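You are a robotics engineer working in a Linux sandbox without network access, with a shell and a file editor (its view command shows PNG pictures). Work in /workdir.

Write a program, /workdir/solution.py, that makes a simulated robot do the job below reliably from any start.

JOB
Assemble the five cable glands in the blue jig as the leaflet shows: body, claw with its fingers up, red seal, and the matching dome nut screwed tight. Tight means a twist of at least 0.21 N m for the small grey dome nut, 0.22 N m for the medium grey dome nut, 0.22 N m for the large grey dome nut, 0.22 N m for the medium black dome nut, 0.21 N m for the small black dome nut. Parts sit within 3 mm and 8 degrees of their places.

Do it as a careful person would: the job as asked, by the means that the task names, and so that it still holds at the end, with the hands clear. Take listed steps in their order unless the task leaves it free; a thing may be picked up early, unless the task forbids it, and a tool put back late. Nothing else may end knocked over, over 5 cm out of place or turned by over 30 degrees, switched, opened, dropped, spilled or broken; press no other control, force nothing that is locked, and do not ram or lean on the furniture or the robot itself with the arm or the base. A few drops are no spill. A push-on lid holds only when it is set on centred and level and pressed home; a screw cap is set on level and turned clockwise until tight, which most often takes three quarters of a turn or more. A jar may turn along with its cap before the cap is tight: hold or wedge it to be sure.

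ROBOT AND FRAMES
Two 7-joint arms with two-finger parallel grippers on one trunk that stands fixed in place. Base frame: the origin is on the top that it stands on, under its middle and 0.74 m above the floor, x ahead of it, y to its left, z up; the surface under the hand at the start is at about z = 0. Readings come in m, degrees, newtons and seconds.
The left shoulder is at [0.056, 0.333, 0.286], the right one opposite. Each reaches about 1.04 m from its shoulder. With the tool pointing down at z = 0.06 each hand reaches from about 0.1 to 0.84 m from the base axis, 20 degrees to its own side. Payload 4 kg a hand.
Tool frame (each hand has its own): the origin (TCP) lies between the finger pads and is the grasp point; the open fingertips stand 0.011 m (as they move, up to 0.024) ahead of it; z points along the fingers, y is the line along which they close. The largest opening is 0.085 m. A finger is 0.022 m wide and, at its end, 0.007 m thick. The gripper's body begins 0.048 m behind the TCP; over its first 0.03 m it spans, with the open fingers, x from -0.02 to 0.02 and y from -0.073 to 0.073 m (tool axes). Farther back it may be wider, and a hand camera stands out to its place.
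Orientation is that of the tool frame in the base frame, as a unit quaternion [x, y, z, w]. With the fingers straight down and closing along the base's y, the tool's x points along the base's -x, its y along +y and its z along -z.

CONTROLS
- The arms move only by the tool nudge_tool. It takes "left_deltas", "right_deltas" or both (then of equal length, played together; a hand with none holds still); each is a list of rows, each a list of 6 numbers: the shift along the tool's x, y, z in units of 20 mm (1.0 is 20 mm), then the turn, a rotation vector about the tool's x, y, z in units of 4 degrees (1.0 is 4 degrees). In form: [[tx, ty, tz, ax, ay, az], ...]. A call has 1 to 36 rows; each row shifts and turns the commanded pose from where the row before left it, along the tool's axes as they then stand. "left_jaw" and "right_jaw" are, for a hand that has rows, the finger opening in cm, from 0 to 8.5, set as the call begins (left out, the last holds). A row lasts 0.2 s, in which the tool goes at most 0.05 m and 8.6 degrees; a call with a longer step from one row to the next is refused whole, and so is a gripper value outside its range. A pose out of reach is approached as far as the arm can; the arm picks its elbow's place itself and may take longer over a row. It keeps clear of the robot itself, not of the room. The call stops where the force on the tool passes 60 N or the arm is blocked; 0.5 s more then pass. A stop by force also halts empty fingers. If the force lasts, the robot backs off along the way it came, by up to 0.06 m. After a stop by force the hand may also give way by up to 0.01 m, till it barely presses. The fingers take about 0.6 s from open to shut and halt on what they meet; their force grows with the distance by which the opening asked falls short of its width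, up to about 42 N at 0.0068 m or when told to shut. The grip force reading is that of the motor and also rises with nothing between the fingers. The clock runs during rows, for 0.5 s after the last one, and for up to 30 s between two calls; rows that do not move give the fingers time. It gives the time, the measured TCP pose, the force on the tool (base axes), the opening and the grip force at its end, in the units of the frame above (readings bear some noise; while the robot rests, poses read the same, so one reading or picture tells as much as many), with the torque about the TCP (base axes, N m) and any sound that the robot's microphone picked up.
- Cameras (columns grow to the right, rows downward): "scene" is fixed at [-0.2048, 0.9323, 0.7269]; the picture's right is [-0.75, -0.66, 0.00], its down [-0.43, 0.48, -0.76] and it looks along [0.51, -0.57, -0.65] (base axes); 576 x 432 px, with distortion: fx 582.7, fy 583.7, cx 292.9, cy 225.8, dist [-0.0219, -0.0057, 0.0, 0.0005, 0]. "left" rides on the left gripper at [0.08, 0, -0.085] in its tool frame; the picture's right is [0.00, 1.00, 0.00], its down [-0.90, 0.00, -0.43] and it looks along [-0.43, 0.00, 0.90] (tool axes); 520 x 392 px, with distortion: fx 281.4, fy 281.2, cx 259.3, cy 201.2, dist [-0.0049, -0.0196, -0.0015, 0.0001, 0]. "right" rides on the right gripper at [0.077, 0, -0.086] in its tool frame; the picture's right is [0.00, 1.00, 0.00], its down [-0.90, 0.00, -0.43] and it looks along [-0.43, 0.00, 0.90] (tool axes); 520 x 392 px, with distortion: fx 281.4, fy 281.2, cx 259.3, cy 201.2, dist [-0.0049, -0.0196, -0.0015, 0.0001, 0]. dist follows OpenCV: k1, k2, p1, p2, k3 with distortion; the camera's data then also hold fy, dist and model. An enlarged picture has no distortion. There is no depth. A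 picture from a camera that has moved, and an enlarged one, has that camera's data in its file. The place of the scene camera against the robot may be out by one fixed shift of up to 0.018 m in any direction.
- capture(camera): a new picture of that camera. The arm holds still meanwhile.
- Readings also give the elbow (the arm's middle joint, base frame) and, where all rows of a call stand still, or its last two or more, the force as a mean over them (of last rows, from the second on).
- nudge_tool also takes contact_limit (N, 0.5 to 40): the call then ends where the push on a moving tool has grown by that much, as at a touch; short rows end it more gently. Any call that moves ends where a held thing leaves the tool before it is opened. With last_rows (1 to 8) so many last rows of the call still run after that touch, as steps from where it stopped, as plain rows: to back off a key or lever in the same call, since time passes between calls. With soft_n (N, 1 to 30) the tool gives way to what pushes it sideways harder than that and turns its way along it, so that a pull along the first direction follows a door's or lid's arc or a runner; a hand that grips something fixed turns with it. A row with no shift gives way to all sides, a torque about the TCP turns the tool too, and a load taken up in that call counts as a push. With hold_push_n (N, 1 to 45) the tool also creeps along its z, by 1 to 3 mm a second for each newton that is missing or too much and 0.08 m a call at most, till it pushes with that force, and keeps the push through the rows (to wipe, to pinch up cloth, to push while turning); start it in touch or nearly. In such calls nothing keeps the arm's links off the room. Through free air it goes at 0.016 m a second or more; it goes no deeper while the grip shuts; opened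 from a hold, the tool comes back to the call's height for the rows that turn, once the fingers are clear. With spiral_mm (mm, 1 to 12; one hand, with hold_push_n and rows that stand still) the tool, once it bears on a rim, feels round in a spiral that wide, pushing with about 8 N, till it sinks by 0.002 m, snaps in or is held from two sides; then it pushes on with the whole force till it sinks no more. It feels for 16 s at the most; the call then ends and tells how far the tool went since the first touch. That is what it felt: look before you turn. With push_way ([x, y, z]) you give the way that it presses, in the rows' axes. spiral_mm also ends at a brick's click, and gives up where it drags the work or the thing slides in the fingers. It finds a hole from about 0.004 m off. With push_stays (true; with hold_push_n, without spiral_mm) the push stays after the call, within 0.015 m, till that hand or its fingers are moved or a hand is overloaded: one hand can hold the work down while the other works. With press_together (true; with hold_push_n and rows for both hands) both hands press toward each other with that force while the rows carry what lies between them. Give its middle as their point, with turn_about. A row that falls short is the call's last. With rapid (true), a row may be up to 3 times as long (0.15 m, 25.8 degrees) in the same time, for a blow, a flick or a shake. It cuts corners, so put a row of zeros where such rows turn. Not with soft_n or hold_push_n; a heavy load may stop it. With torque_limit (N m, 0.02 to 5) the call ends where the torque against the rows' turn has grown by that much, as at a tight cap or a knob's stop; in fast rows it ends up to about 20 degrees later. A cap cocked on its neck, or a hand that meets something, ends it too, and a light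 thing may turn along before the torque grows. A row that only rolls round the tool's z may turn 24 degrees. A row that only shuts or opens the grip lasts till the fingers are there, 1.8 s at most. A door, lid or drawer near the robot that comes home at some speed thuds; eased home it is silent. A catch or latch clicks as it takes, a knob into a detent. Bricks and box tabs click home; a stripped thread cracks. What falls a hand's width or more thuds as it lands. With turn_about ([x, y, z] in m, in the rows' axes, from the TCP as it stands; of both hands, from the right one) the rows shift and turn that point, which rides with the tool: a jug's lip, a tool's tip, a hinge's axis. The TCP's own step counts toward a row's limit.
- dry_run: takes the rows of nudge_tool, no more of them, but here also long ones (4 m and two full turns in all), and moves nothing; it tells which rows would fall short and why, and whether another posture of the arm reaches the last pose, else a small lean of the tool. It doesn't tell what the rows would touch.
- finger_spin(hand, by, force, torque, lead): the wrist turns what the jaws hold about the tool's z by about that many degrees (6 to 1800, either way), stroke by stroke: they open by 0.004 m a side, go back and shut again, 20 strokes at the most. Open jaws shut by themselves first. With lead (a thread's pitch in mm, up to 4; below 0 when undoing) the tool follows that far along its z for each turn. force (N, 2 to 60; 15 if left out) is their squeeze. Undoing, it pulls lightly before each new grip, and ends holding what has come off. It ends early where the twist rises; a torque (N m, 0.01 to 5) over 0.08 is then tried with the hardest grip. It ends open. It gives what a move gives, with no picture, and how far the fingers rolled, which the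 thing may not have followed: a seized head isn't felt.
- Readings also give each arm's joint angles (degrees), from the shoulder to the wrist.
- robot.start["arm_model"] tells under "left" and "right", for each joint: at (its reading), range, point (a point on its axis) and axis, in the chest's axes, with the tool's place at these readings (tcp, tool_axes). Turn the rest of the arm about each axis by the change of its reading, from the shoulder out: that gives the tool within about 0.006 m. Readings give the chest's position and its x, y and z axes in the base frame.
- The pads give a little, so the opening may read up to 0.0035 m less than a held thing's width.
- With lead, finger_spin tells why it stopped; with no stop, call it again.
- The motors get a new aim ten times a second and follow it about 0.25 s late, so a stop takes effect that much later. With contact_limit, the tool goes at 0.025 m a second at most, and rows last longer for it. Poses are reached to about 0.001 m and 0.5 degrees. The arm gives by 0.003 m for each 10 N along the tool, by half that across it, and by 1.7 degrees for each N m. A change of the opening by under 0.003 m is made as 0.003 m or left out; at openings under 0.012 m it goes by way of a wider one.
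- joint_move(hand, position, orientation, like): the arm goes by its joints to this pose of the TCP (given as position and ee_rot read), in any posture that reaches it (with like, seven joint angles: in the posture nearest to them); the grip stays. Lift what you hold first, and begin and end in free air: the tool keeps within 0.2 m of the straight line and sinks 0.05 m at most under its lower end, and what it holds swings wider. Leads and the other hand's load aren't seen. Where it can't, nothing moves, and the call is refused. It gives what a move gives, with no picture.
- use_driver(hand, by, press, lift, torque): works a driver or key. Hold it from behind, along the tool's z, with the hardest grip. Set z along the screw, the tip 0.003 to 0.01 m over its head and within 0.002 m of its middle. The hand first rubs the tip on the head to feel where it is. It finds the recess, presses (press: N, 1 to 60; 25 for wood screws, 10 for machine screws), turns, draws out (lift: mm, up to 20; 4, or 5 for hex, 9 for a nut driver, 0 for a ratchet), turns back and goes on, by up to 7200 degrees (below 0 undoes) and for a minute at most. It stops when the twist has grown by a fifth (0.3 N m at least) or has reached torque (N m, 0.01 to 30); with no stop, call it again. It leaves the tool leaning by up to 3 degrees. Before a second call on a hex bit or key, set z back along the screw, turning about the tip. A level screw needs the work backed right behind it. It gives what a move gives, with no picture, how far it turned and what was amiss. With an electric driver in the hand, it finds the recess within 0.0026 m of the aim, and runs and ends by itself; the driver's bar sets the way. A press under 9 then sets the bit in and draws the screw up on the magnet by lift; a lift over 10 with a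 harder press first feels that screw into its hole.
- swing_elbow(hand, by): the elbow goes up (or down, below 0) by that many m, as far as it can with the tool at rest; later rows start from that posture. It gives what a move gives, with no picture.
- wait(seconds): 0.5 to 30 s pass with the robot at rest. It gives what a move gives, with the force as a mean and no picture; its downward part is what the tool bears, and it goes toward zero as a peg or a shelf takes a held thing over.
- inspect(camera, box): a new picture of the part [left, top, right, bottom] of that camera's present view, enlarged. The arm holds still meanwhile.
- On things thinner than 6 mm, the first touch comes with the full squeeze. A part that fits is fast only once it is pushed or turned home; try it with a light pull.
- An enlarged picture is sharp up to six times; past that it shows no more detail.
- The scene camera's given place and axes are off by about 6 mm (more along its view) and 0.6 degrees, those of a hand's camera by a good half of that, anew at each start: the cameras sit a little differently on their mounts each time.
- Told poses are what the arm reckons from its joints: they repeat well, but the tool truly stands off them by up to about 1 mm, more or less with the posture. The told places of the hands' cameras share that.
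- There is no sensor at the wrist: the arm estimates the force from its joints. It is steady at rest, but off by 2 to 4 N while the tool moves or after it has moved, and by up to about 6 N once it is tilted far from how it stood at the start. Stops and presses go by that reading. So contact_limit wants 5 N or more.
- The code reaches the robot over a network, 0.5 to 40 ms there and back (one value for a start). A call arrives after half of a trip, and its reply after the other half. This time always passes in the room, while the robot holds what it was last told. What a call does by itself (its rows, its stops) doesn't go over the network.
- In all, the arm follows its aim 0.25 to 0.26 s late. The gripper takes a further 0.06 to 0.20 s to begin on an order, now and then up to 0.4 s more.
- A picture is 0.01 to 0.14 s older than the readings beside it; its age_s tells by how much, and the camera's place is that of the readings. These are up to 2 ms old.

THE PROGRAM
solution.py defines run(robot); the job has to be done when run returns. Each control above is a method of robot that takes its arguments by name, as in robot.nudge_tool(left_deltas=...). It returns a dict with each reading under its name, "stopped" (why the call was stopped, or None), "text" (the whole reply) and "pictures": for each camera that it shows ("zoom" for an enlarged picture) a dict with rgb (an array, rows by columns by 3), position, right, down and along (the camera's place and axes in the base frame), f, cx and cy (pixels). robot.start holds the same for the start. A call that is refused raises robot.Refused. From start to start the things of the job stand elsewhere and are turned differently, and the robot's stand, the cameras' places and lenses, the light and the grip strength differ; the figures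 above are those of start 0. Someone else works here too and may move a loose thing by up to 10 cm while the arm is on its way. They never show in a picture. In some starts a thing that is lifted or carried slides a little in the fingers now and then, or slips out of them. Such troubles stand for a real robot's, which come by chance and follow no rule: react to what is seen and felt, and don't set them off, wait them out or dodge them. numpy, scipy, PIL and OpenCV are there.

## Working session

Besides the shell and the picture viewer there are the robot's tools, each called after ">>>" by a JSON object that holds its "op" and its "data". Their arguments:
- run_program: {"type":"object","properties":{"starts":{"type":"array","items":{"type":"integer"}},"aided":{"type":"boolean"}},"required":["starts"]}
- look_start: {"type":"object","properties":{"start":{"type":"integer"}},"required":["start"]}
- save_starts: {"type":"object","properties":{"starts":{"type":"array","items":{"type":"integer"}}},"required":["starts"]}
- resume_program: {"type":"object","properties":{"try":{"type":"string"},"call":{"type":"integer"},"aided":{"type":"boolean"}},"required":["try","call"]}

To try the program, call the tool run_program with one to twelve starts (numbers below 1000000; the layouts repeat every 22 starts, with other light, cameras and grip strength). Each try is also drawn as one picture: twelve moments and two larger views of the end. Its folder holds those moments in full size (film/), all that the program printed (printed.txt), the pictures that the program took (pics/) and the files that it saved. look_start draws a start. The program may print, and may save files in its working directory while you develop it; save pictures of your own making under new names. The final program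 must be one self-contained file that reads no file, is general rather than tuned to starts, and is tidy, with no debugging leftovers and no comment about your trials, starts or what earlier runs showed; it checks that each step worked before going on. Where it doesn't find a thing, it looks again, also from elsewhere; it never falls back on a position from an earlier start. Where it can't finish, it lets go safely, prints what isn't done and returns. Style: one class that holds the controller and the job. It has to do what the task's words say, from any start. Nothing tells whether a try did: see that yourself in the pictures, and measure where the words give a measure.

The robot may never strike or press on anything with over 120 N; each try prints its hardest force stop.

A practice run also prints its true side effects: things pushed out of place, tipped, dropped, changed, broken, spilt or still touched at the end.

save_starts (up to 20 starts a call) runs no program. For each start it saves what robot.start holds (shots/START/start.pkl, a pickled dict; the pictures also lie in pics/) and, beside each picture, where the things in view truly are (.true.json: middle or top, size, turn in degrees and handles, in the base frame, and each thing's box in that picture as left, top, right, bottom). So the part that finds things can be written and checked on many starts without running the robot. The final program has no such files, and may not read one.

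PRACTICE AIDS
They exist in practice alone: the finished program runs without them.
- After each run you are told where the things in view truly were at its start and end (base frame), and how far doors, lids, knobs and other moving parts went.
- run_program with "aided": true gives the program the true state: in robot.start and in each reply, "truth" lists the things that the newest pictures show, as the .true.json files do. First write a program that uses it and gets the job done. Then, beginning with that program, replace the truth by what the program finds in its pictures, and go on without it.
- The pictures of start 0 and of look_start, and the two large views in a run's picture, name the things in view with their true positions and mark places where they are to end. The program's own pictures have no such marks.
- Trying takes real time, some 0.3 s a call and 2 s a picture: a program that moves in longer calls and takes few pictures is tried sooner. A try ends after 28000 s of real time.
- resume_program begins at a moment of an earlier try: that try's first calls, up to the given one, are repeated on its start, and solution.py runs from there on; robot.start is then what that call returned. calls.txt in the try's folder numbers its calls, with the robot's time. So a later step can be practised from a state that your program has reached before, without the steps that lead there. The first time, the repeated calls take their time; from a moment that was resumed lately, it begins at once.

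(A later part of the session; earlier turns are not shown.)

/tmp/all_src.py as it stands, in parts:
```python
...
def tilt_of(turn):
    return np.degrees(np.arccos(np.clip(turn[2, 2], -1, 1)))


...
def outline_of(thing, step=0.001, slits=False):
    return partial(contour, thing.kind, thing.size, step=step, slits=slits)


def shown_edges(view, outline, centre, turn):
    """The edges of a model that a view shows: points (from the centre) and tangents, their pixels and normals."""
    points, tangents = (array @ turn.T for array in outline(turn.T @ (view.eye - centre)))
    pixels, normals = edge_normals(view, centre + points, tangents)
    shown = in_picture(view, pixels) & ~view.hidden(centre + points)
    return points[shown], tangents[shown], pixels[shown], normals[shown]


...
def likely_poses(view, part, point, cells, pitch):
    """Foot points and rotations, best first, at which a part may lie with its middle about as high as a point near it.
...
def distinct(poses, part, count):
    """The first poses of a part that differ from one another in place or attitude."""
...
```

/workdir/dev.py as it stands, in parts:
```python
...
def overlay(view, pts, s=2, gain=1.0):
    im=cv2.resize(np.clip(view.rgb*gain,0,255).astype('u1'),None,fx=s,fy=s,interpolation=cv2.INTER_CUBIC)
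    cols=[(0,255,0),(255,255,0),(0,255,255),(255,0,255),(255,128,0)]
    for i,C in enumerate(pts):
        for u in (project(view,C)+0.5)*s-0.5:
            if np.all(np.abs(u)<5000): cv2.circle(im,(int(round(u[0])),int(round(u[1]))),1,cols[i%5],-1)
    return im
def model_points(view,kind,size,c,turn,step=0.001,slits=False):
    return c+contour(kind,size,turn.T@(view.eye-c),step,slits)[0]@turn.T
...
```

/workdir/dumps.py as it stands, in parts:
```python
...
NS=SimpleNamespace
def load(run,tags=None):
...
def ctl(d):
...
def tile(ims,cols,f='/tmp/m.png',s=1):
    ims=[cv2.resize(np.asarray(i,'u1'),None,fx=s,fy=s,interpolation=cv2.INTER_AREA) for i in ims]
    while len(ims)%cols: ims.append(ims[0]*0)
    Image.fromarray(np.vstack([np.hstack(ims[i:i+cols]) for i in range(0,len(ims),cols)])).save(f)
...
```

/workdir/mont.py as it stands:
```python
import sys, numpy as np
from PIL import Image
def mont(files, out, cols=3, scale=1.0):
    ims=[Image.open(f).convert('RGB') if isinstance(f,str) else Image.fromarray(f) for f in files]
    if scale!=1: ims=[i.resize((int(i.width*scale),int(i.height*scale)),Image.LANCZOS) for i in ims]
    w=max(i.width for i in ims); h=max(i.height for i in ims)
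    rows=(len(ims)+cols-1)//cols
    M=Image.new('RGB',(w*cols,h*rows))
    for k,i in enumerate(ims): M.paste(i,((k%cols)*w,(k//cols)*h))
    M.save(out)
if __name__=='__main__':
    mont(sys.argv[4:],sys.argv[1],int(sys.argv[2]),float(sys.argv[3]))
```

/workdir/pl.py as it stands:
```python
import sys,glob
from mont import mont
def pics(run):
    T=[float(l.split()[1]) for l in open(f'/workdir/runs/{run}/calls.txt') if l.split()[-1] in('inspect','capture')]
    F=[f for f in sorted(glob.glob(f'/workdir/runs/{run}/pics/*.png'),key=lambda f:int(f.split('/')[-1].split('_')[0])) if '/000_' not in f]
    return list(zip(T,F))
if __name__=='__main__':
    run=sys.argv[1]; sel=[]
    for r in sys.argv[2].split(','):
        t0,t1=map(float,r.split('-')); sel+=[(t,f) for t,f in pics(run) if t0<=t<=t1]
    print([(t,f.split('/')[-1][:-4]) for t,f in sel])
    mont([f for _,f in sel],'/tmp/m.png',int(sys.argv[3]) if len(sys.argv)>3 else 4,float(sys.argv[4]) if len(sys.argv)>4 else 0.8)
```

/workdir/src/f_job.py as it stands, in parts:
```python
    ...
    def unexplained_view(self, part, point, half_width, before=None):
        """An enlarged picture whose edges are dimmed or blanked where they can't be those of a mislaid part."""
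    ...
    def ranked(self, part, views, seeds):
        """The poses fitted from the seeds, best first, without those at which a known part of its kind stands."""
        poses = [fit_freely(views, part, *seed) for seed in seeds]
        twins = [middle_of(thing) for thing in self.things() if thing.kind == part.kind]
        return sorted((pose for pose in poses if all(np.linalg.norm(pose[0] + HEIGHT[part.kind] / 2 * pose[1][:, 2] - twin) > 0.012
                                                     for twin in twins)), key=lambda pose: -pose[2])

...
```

View /tmp/m.png

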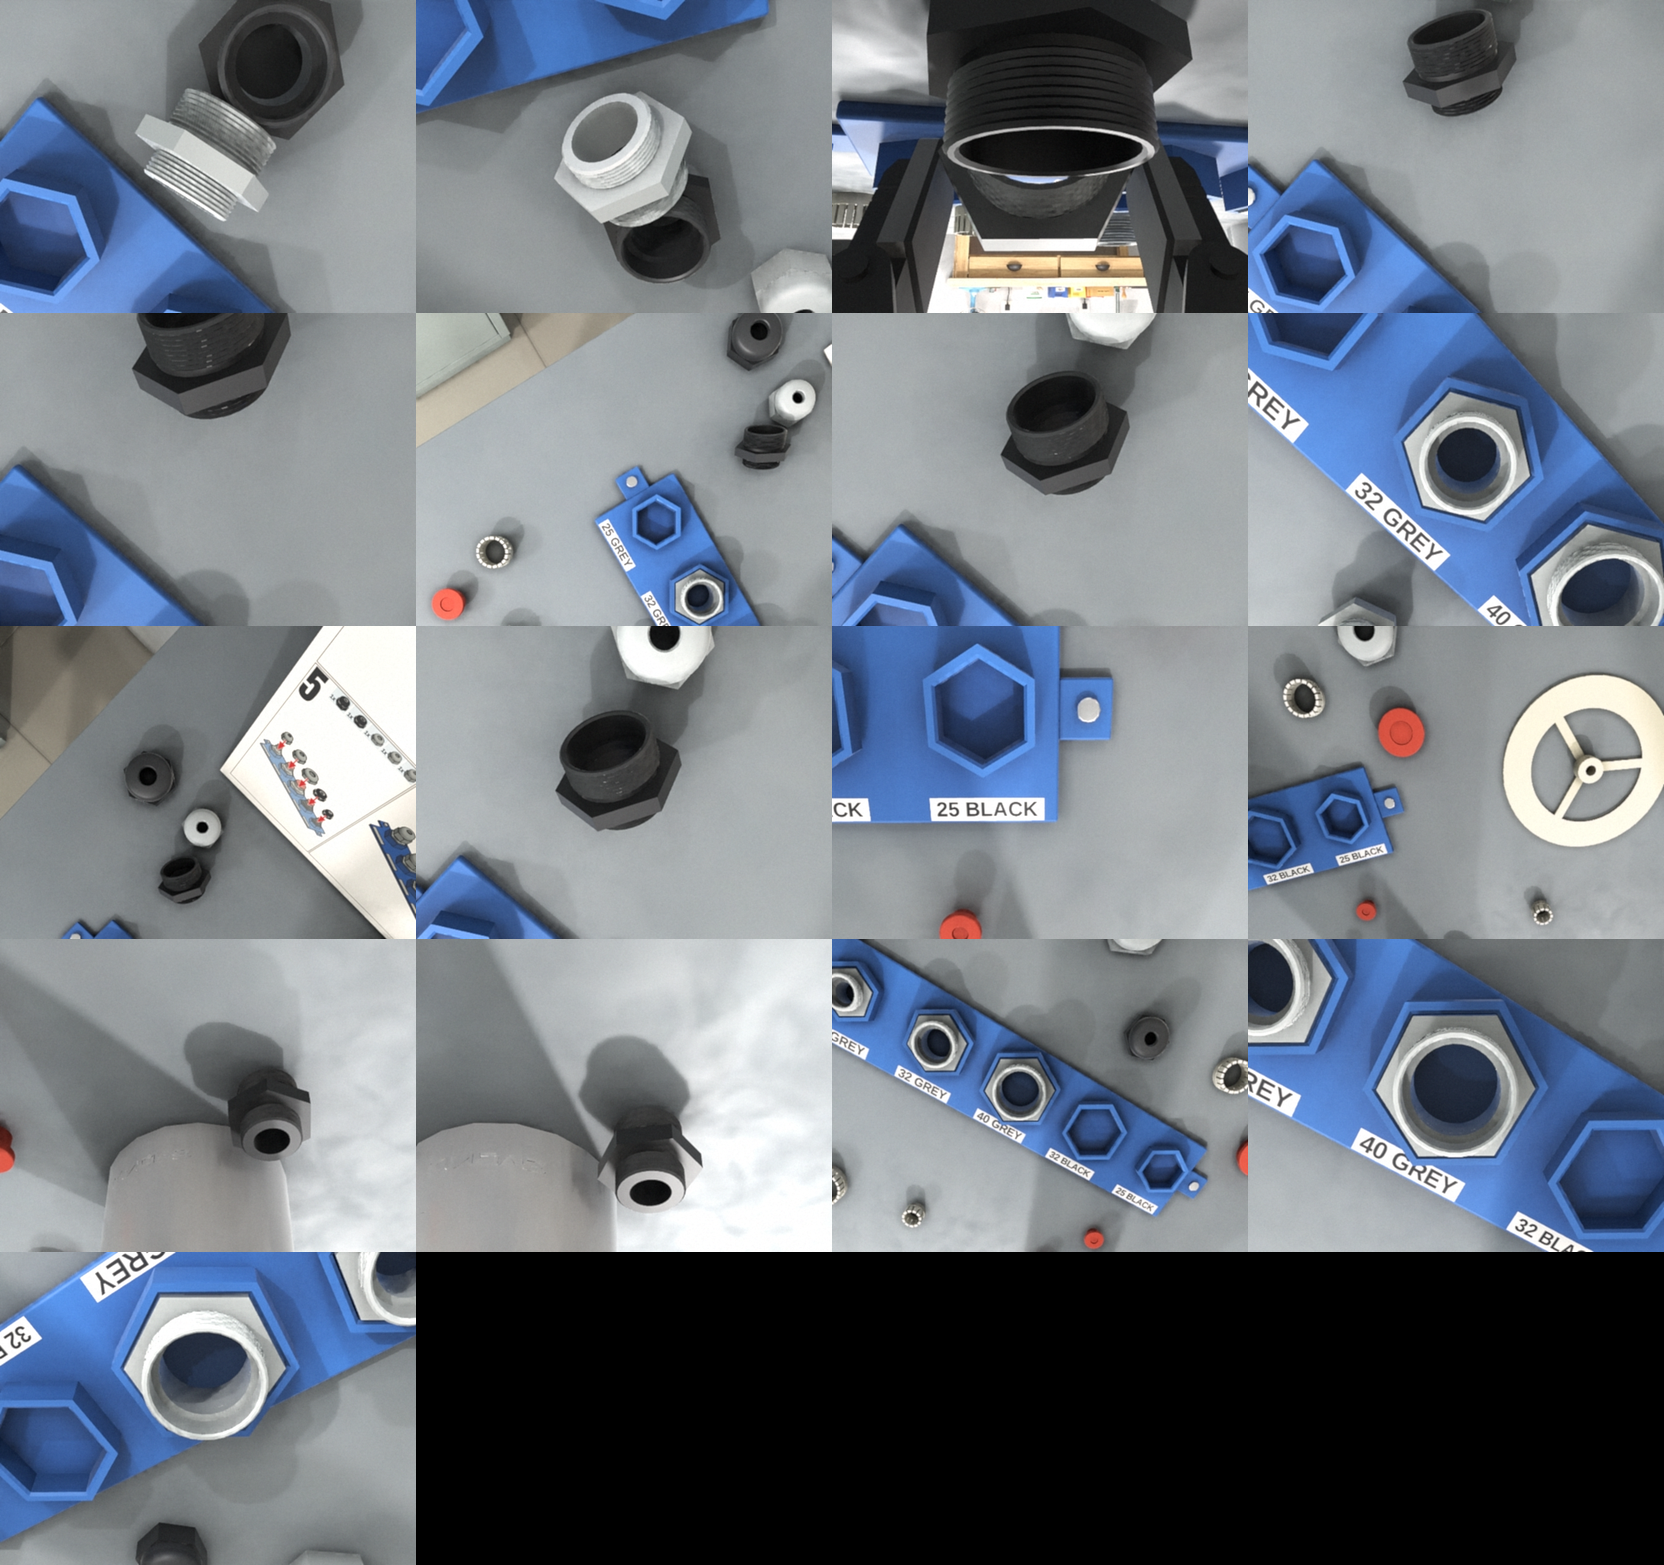

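```bash
cd /workdir; awk '$1>=1100' runs/027_start31/log.txt | cut -c1-180 | head -90;  python3 pl.py 027_start31 1140-1143,1232-1275,1493-1512 4 0.8
```

```text
left_position: [0.2914, 0.4712, 0.0472]
left_ee_rot: [0.987, 0.16, -0.004, 0.002]
left_contact_force: [-0.1, -1.4, 1.1]
left_mean force: [0.38, -2.67, 7.45]
left_ft_torque: [0.23, -0.12, -0.18]
left_grip_width: 0.0335
left_gripper_force: 19.6
left_joint angles: [-33.4, 27.2, -2.2, 137.7, 3.
left_position: [0.2918, 0.5476, 0.0486]
left_ee_rot: [0.988, 0.155, -0.002, 0.003]
left_contact_force: [1.3, -0.9, -0.8]
left_mean force: [1.67, -1.63, 6.56]
left_ft_torque: [0.22, 0.19, -0.28]
left_grip_width: 0.0248
left_gripper_force: 19.1
left_joint angles: [-38.7, 29.6, 6.4, 129.7, -8.
1103   track 0.69 0.1 off [-0.64, -0.066, 0.78]
1103   aside 22
1103   refine body 0.67 [-0.315, 0.291] off [-0.91, -0.09, 1.03]
1106   lower left -0.7 [-0.348, 0.169] [0.6, -0.5, -0.3] None
1106   track 0.72 0.3 off [-0.557, -0.289, 0.847]
1108   seated claw 0 0.59 [0.27, 0.026] tilt 0.4 0.61
1108 STEP claw 0 True True
1110 look seal 0 [0.401, 0.365] seal0:0.92 slant 1
1110   refine seal 0.95 [-0.228, 0.231] off [0.626, -0.226, -0.246]
1110   plan ('0.13', 0.014, np.True_, 0)
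1114   hover 0.90 [-0.346, 0.6] off [-0.457, -0.253, -0.383]
1117   lower left -0.5 [0.028, -0.193] [0.1, -0.5, 1.2] None
1118   grip -0.8 11.0 0.64 [-1.03, -0.4]
1119 ERROR seal 0 [0.04, -1.94, 0.0]
1119   carry 0 1 6 gap 0.017
1121   track 0.86 0.5 off [-0.809, -0.069, 0.465]
1121   aside 25
1121   refine claw 0.61 [0.35, 0.055] off [-1.09, 0.01, 0.64]
1124   lower left 5.9 [0.506, -0.187] [0.6, -0.8, -0.1] stopped in row 3 (left hand): the force on the tool changed by as much as was asked; the commanded pose now lies on the row'
1141   feel [-1.2, 6.2, -6.9] [-0.4, -1.4, 5.9] None t: 1141.0
left_position: [0.2893, 0.2449, 0.0679]
left_ee_rot: [0.985, -0.174, 0.001, 0.002]
left_contact_force: [-0.4, -1.4, 5.9]
left_mean force: [1.59, -1.21, 7.57]
left_ft_torque: [0.08, -0.5, -0.04]
left_grip_width: 0.0192
left_gripper_force: 10.9
left_joint angles: [14.1, 21.5, -7.1, 141.7, 8.
1141   track 0.39 5.3 off [-0.134, 0.126, -0.057] [0.19, 0.0, -5.07] [0.0, 1.14, -0.0] w -0.8
1144   seated seal 0 0.86 [-1.37, -1.64] tilt 3.6 0.82
1144 STEP seal 0 True True
1145 look nut 2 [0.414, 0.254] nut2:0.91 slant 1
1145   refine nut 0.96 [-0.113, -0.05] off [0.322, -0.514, -0.178]
1145   plan ('0.40', 0.014, np.True_, -12)
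1150   hover 0.78 [0.381, 0.455] off [-0.419, -0.236, 0.05]
1153   lower left 0.6 [-0.142, 0.423] [1.0, -0.6, -0.5] None
1154   grip 0.1 21.7 0.63 [0.169, -0.043]
1155   carry 0 1 9 gap 0.012
1158   track 0.87 0.1 off [-0.623, -0.243, -0.434]
1158   aside 21
1158   refine body 0.74 [-0.114, 0.184] off [-0.681, -0.267, -0.458]
1161   lower left 0.6 [0.196, -0.138] [0.3, -0.7, 1.7] None
1161   track 0.84 0.0 off [-0.447, -0.006, -0.585]
1164   seated nut 2 0.82 [-0.048, 0.074] tilt 0.0 0.83
1164 STEP nut 2 False True
1164 TIGHT 2 False True
1165 look nut 1 [0.355, 0.48] nut1:0.85 slant 11
1165   refine nut 0.87 [-0.28, -0.349] off [0.018, 0.552, -0.413]
1165   plan ('0.23', 0.014, np.True_, 0)
1168   hover 0.83 [-0.386, 0.016] off [0.097, 0.06, 0.318]
1171   lower left -0.9 [0.324, 0.176] [1.6, -0.5, 0.5] None
1173   grip 0.1 24.7 0.79 [-0.309, -0.072]
1174   carry 0 1 4 gap 0.017
1176   track 0.84 0.1 off [0.141, -0.429, 0.586]
1176   aside 14
1176   refine body 0.78 [0.107, 0.26] off [0.297, -0.483, 0.485]
1179   lower left -0.7 [0.306, -0.003] [0.5, -0.8, -0.2] None
1179   track 0.90 0.1 off [0.243, -0.068, 0.343]
1181   seated nut 1 0.88 [-0.2, -0.159] tilt 0.3 0.88
1181 STEP nut 1 False True
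1181 TIGHT 1 False True
1191 look nut 1 [0.095, 0.44] nut1b:0.76 slant 8
1191   refine nut 0.77 [0.203, -0.346] off [0.269, 0.844, -0.074]
1191   plan ('10.16', 0.014, False, -26)
1201   hover 0.77 [-0.812, 0.47] off [-0.119, 0.078, 0.032]
1204   lower left -0.0 [0.056, -0.526] [0.2, 0.6, 1.3] None
1206   grip 0.1 24.5 0.73 [-0.95, -0.1]
1207   set down [0.133, 0.61, 0.029] tilt 0 lean -26 0.5
1207   carry 0 1 5 gap 0.074
1210   track 0.92 0.2 off [0.289, 0.539, 0.435]
1214   lower left 0.1 [-0.29, -0.172] [0.8, 0.5, 2.2] None
1214   track 0.88 0.1 off [-0.188, -0.128, -0.022]
1216 STEP nut 1 True False
1218 look nut 1 [0.132, 0.605] nut1b:0.77 slant 11
[(1141.0, '715_zoom'), (1235.2, '787_zoom'), (1249.4, '789_zoom'), (1260.7, '791_zoom'), (1265.7, '793_zoom'), (1272.9, '795_zoom'), (1493.2, '863_zoom'), (1497.4, '866_zoom'), (1503.5, '869_zoom'), (1511.0, '871_zoom')]
```

View /workdir/runs/027_start31/film.png

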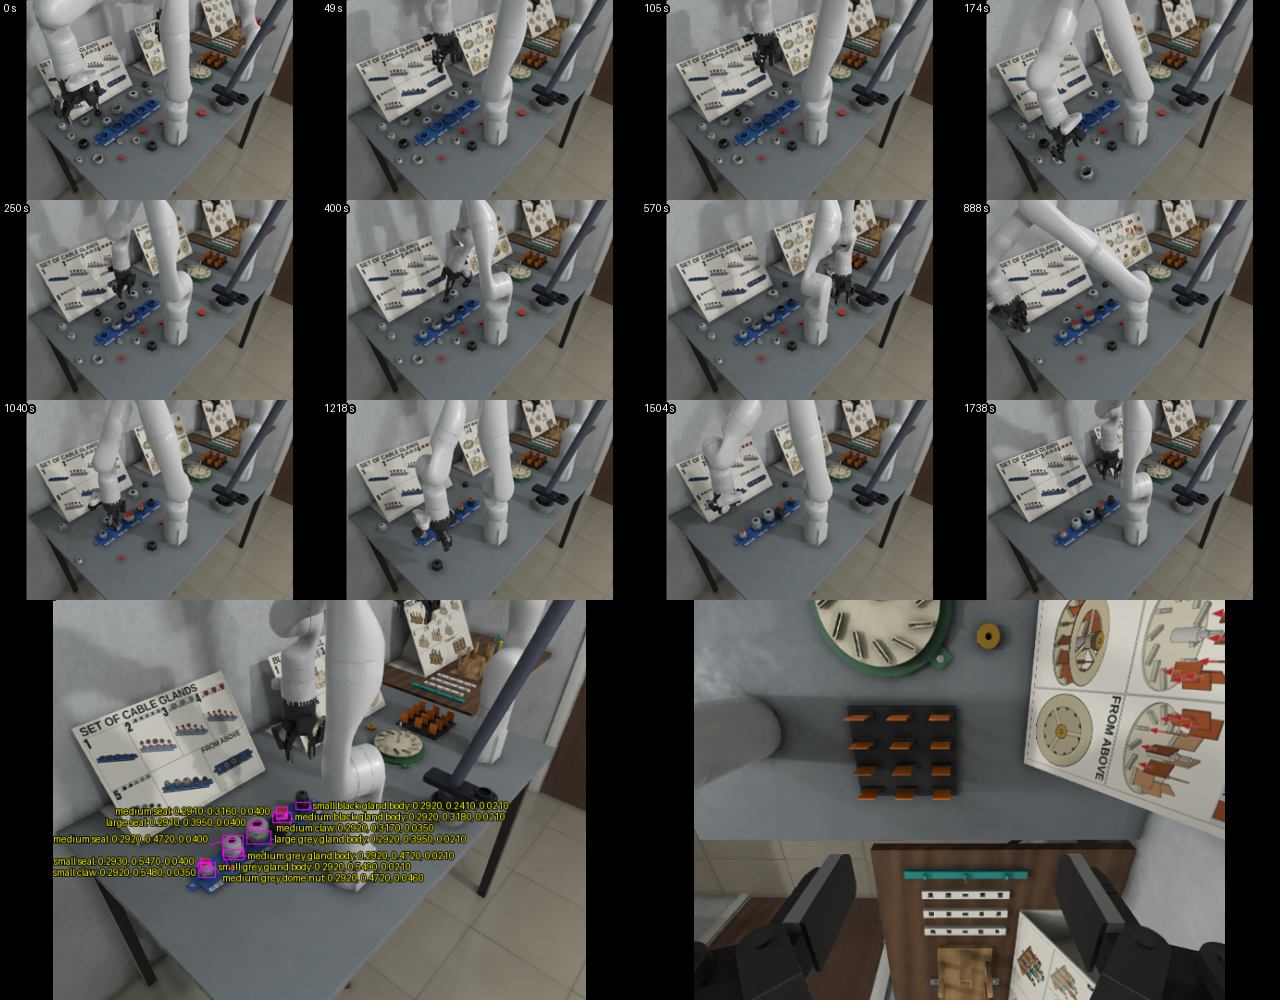

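View /tmp/m.png

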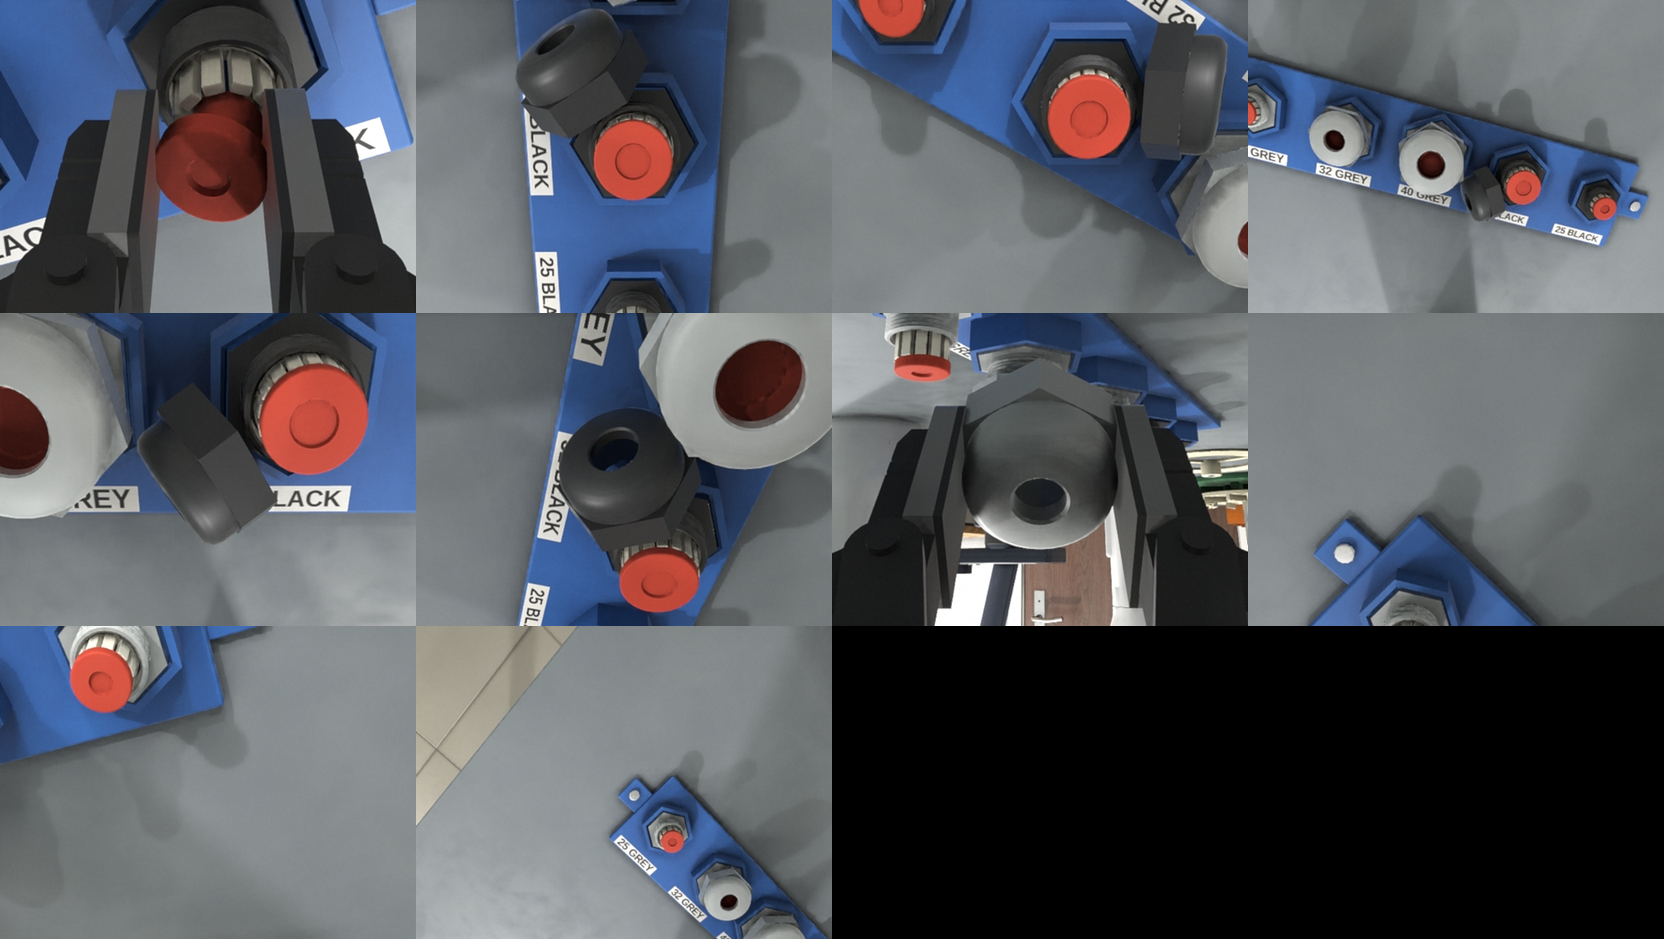

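```bash
cd /workdir; grep -v '^left' runs/027_start31/log.txt | awk '$1>=1232 && $1<=1480' | cut -c1-220 | head -60;  python3 pl.py 027_start31 1274-1345 4 0.8
```

```text
1232   track 0.85 0.1 off [1.13, -0.52, 0.22]
1233 DROP nut 1 True [0.287, 0.325]
1233   MISLAID nut 1 [0.286, 0.326, 0.082] None
1233 STEP nut 1 True False
1235   close [([0.319, 0.305, 0.062], 99, 0.62), ([0.32, 0.312, 0.057], 81, 0.6), ([0.258, 0.286, 0.065], 110, 0.37)]
1249   close [([0.32, 0.281, 0.034], 115, 0.34), ([0.319, 0.305, 0.061], 99, 0.33), ([0.32, 0.312, 0.058], 81, 0.31)]
1261 examine nut 1 [0.291, 0.374, 0.0] [([0.271, 0.333, 0.012], 74, 0.63), ([0.333, 0.476, 0.045], 84, 0.58), ([0.329, 0.48, 0.013], 84, 0.57)]
1266   close [([0.276, 0.336, 0.025], 73, 0.69), ([0.254, 0.325, 0.02], 110, 0.35), ([0.256, 0.354, 0.017], 98, 0.35)]
1273   close [([0.276, 0.335, 0.028], 74, 0.61), ([0.256, 0.324, 0.023], 110, 0.32), ([0.259, 0.354, 0.023], 100, 0.32)]
1273   pinned [0.276, 0.335, 0.028] tilt 74 0.61 low 6.9
1273   rescue ('14.11', 0.042, 0.063, 93, [-0.013, 0.003, 0.021])
1287   lower left -0.4 [0.021, -0.136] [1.5, -0.1, 0.8] None
1288   grip 1.2 19.8 0.30 [1.63, 0.55]
1289   MISLAID nut 1 [0.276, 0.325, 0.055] stopped in row 3 (left hand): the held thing left the tool; the commanded pose is now the measured one
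1290   close [([0.316, 0.303, 0.061], 102, 0.66), ([0.317, 0.305, 0.056], 78, 0.59), ([0.268, 0.334, 0.058], 82, 0.5)]
1307   close [([0.303, 0.328, 0.076], 70, 0.35), ([0.317, 0.308, 0.054], 78, 0.34), ([0.269, 0.334, 0.059], 82, 0.33)]
1317 examine nut 1 [0.291, 0.374, 0.0] [([0.329, 0.484, 0.013], 84, 0.56), ([0.167, 0.322, 0.014], 90, 0.56), ([0.182, 0.328, 0.045], 90, 0.55)]
1323   close [([0.331, 0.48, 0.026], 84, 0.52), ([0.332, 0.477, 0.034], 96, 0.52), ([0.335, 0.473, 0.063], 84, 0.47)]
1330   close [([0.332, 0.475, 0.034], 96, 0.36), ([0.331, 0.48, 0.024], 84, 0.35), ([0.335, 0.474, 0.061], 84, 0.31)]
1338   close [([0.168, 0.322, 0.014], 90, 0.32), ([0.155, 0.318, -0.014], 90, 0.28), ([0.15, 0.32, 0.012], 68, 0.26)]
1342   close [([0.264, 0.336, 0.011], 62, 0.32), ([0.253, 0.333, 0.05], 112, 0.27), ([0.259, 0.308, 0.043], 68, 0.27)]
1348 examine nut 1 [0.29, 0.134, 0.0] [([0.33, 0.338, 0.046], 87, 0.36), ([0.345, 0.315, 0.008], 62, 0.31), ([0.343, 0.295, 0.039], 62, 0.29)]
1355 examine nut 1 [0.111, 0.439, 0.0] [([0.248, 0.481, 0.047], 101, 0.76), ([0.254, 0.473, 0.016], 101, 0.74), ([0.236, 0.481, 0.042], 79, 0.73)]
1363   close [([0.25, 0.479, 0.039], 101, 0.47), ([0.237, 0.478, 0.037], 79, 0.41), ([0.245, 0.447, 0.048], 89, 0.39)]
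1372   close [([0.248, 0.475, 0.002], 70, 0.45), ([0.237, 0.479, 0.04], 79, 0.36), ([0.25, 0.48, 0.038], 101, 0.28)]
1372   pinned [0.248, 0.475, 0.002] tilt 70 0.45 low -21.2
1380   close [([0.235, 0.324, 0.06], 79, 0.37), ([0.243, 0.272, 0.047], 97, 0.33), ([0.241, 0.318, 0.029], 102, 0.28)]
1385   close [([0.243, 0.393, 0.002], 81, 0.51), ([0.261, 0.352, 0.018], 91, 0.43), ([0.265, 0.353, 0.02], 135, 0.38)]
1397   close [([0.248, 0.388, -0.014], 82, 0.4), ([0.265, 0.347, 0.009], 105, 0.39), ([0.248, 0.403, 0.024], 95, 0.3)]
1405 examine nut 1 [0.481, 0.374, 0.0] [([0.354, 0.473, 0.039], 59, 0.81), ([0.328, 0.481, 0.049], 106, 0.73), ([0.336, 0.481, 0.007], 59, 0.68)]
1412   close [([0.342, 0.473, 0.071], 102, 0.59), ([0.335, 0.481, 0.006], 60, 0.37), ([0.339, 0.43, 0.048], 107, 0.18)]
1419   close [([0.342, 0.473, 0.072], 102, 0.39), ([0.335, 0.479, 0.007], 60, 0.22), ([0.338, 0.429, 0.046], 105, 0.13)]
1428 examine nut 1 [0.08, 0.135, 0.0] [([0.103, 0.26, 0.02], 119, 0.29), ([0.101, 0.243, 0.051], 119, 0.28), ([0.244, 0.266, 0.01], 66, 0.2)]
1438 examine nut 1 [0.292, 0.604, 0.0] [([0.329, 0.486, 0.013], 87, 0.52), ([0.331, 0.496, 0.046], 93, 0.47), ([0.33, 0.503, 0.043], 86, 0.26)]
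1444   close [([0.33, 0.481, 0.019], 96, 0.52), ([0.329, 0.485, 0.009], 84, 0.44), ([0.33, 0.521, 0.013], 84, 0.32)]
1451   close [([0.331, 0.479, 0.023], 96, 0.37), ([0.329, 0.484, 0.009], 84, 0.32), ([0.33, 0.522, 0.013], 84, 0.23)]
1459 examine nut 1 [0.48, 0.134, 0.0] [([0.349, 0.009, 0.039], 63, 0.06), ([0.394, 0.266, 0.011], 79, 0.02), ([0.337, 0.026, 0.049], 111, 0.02)]
1468 examine nut 1 [0.082, 0.605, 0.0] [([0.23, 0.537, 0.041], 66, 0.3), ([0.242, 0.522, 0.012], 66, 0.3), ([0.212, 0.525, 0.009], 64, 0.26)]
1474 examine nut 1 [0.482, 0.604, 0.0] [([0.402, 0.492, 0.039], 62, 0.32), ([0.388, 0.48, 0.008], 62, 0.31), ([0.495, 0.549, 0.016], 100, 0.29)]
1474 GAVE UP nut 1
1480 look nut 0 [0.484, 0.642] nut0:0.79 slant 11
1480   refine nut 0.79 [-0.3, 0.068] off [-0.114, -0.431, 0.647]
1480   plan ('0.18', 0.014, np.True_, 0)
[(1287.7, '801_zoom'), (1290.5, '804_zoom'), (1307.0, '806_zoom'), (1317.2, '808_zoom'), (1323.0, '810_zoom'), (1329.6, '812_zoom'), (1338.1, '814_zoom'), (1341.9, '816_zoom')]
```

View /tmp/m.png

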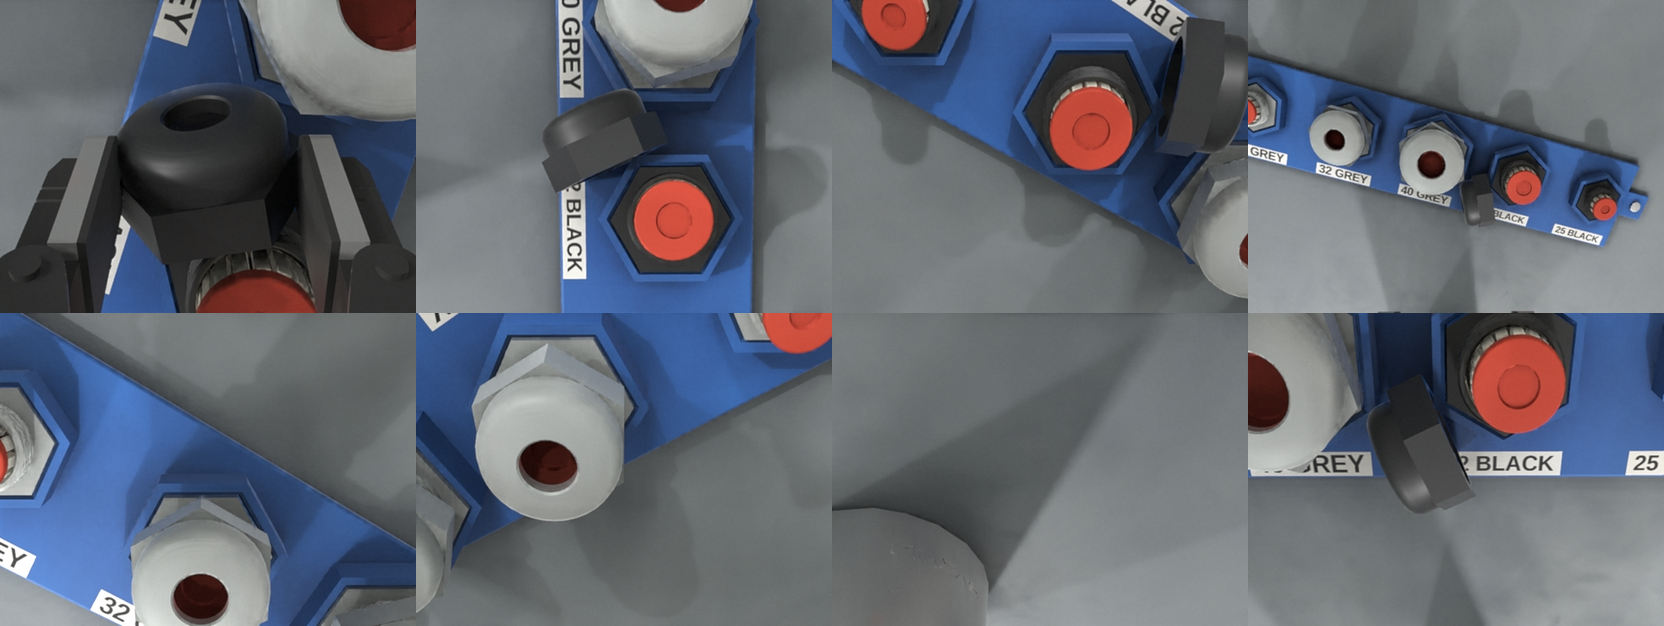

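```bash
cd /workdir; cat > e40.py <<'E'
from dumps import *
run=sys.argv[1]; D=load(run,('close','examine')); ims=[]
for t in sys.argv[2:]:
    d=min(D,key=lambda d:abs(d.t-float(t))); g=ctl(d); p=NS(**d.part); v=g.unexplained_view(p,d.point,0.07)
    seeds=[(*q,v.eye) for q in distinct(likely_poses(v,p,d.point,160,0.0008),p,6)]
    poses=g.ranked(p,[v],seeds)
    print(t,d.point.round(3),[(q[0].round(3).tolist(),round(tilt_of(q[1])),round(q[2],2),len(shown_edges(v,outline_of(p),q[0],q[1])[0]),len(outline_of(p)(q[1].T@(v.eye-q[0]))[0])) for q in poses])
    ims.append(overlay(v,[model_points(v,p.kind,p.size,q[0],q[1],0.0015) for q in poses[:3]],1.5,1.3))
    v.rgb=np.dstack([np.linalg.norm(v.edges,axis=2)*255]*3); ims.append(overlay(v,[],1.5))
tile(ims,2,s=0.9)
E
python3 e40.py 027_start31 1235 1290 1342
```

```text
1235 [0.287 0.319 0.06 ] [([0.319, 0.305, 0.062], 99, 0.62, 253, 253), ([0.32, 0.312, 0.057], 81, 0.6, 253, 253), ([0.258, 0.286, 0.065], 110, 0.37, 256, 275), ([0.347, 0.298, 0.06], 90, 0.29, 252, 252), ([0.322, 0.339, 0.06], 90, 0.29, 282, 282), ([0.327, 0.349, 0.058], 78, 0.18, 175, 218)]
1290 [0.273 0.337 0.059] [([0.316, 0.303, 0.061], 102, 0.66, 223, 269), ([0.317, 0.305, 0.056], 78, 0.59, 248, 271), ([0.268, 0.334, 0.058], 82, 0.5, 266, 266), ([0.255, 0.304, 0.063], 107, 0.41, 227, 262), ([0.249, 0.307, 0.059], 91, 0.33, 264, 281), ([0.25, 0.316, 0.057], 80, 0.26, 206, 206)]
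1342 [0.263 0.335 0.045] [([0.262, 0.384, 0.049], 112, 0.72, 224, 253), ([0.258, 0.307, 0.04], 68, 0.58, 267, 267), ([0.263, 0.304, 0.05], 110, 0.46, 196, 202), ([0.225, 0.334, 0.047], 100, 0.28, 188, 190), ([0.229, 0.337, 0.041], 77, 0.14, 190, 190), ([0.254, 0.335, 0.048], 106, 0.12, 232, 241)]
```

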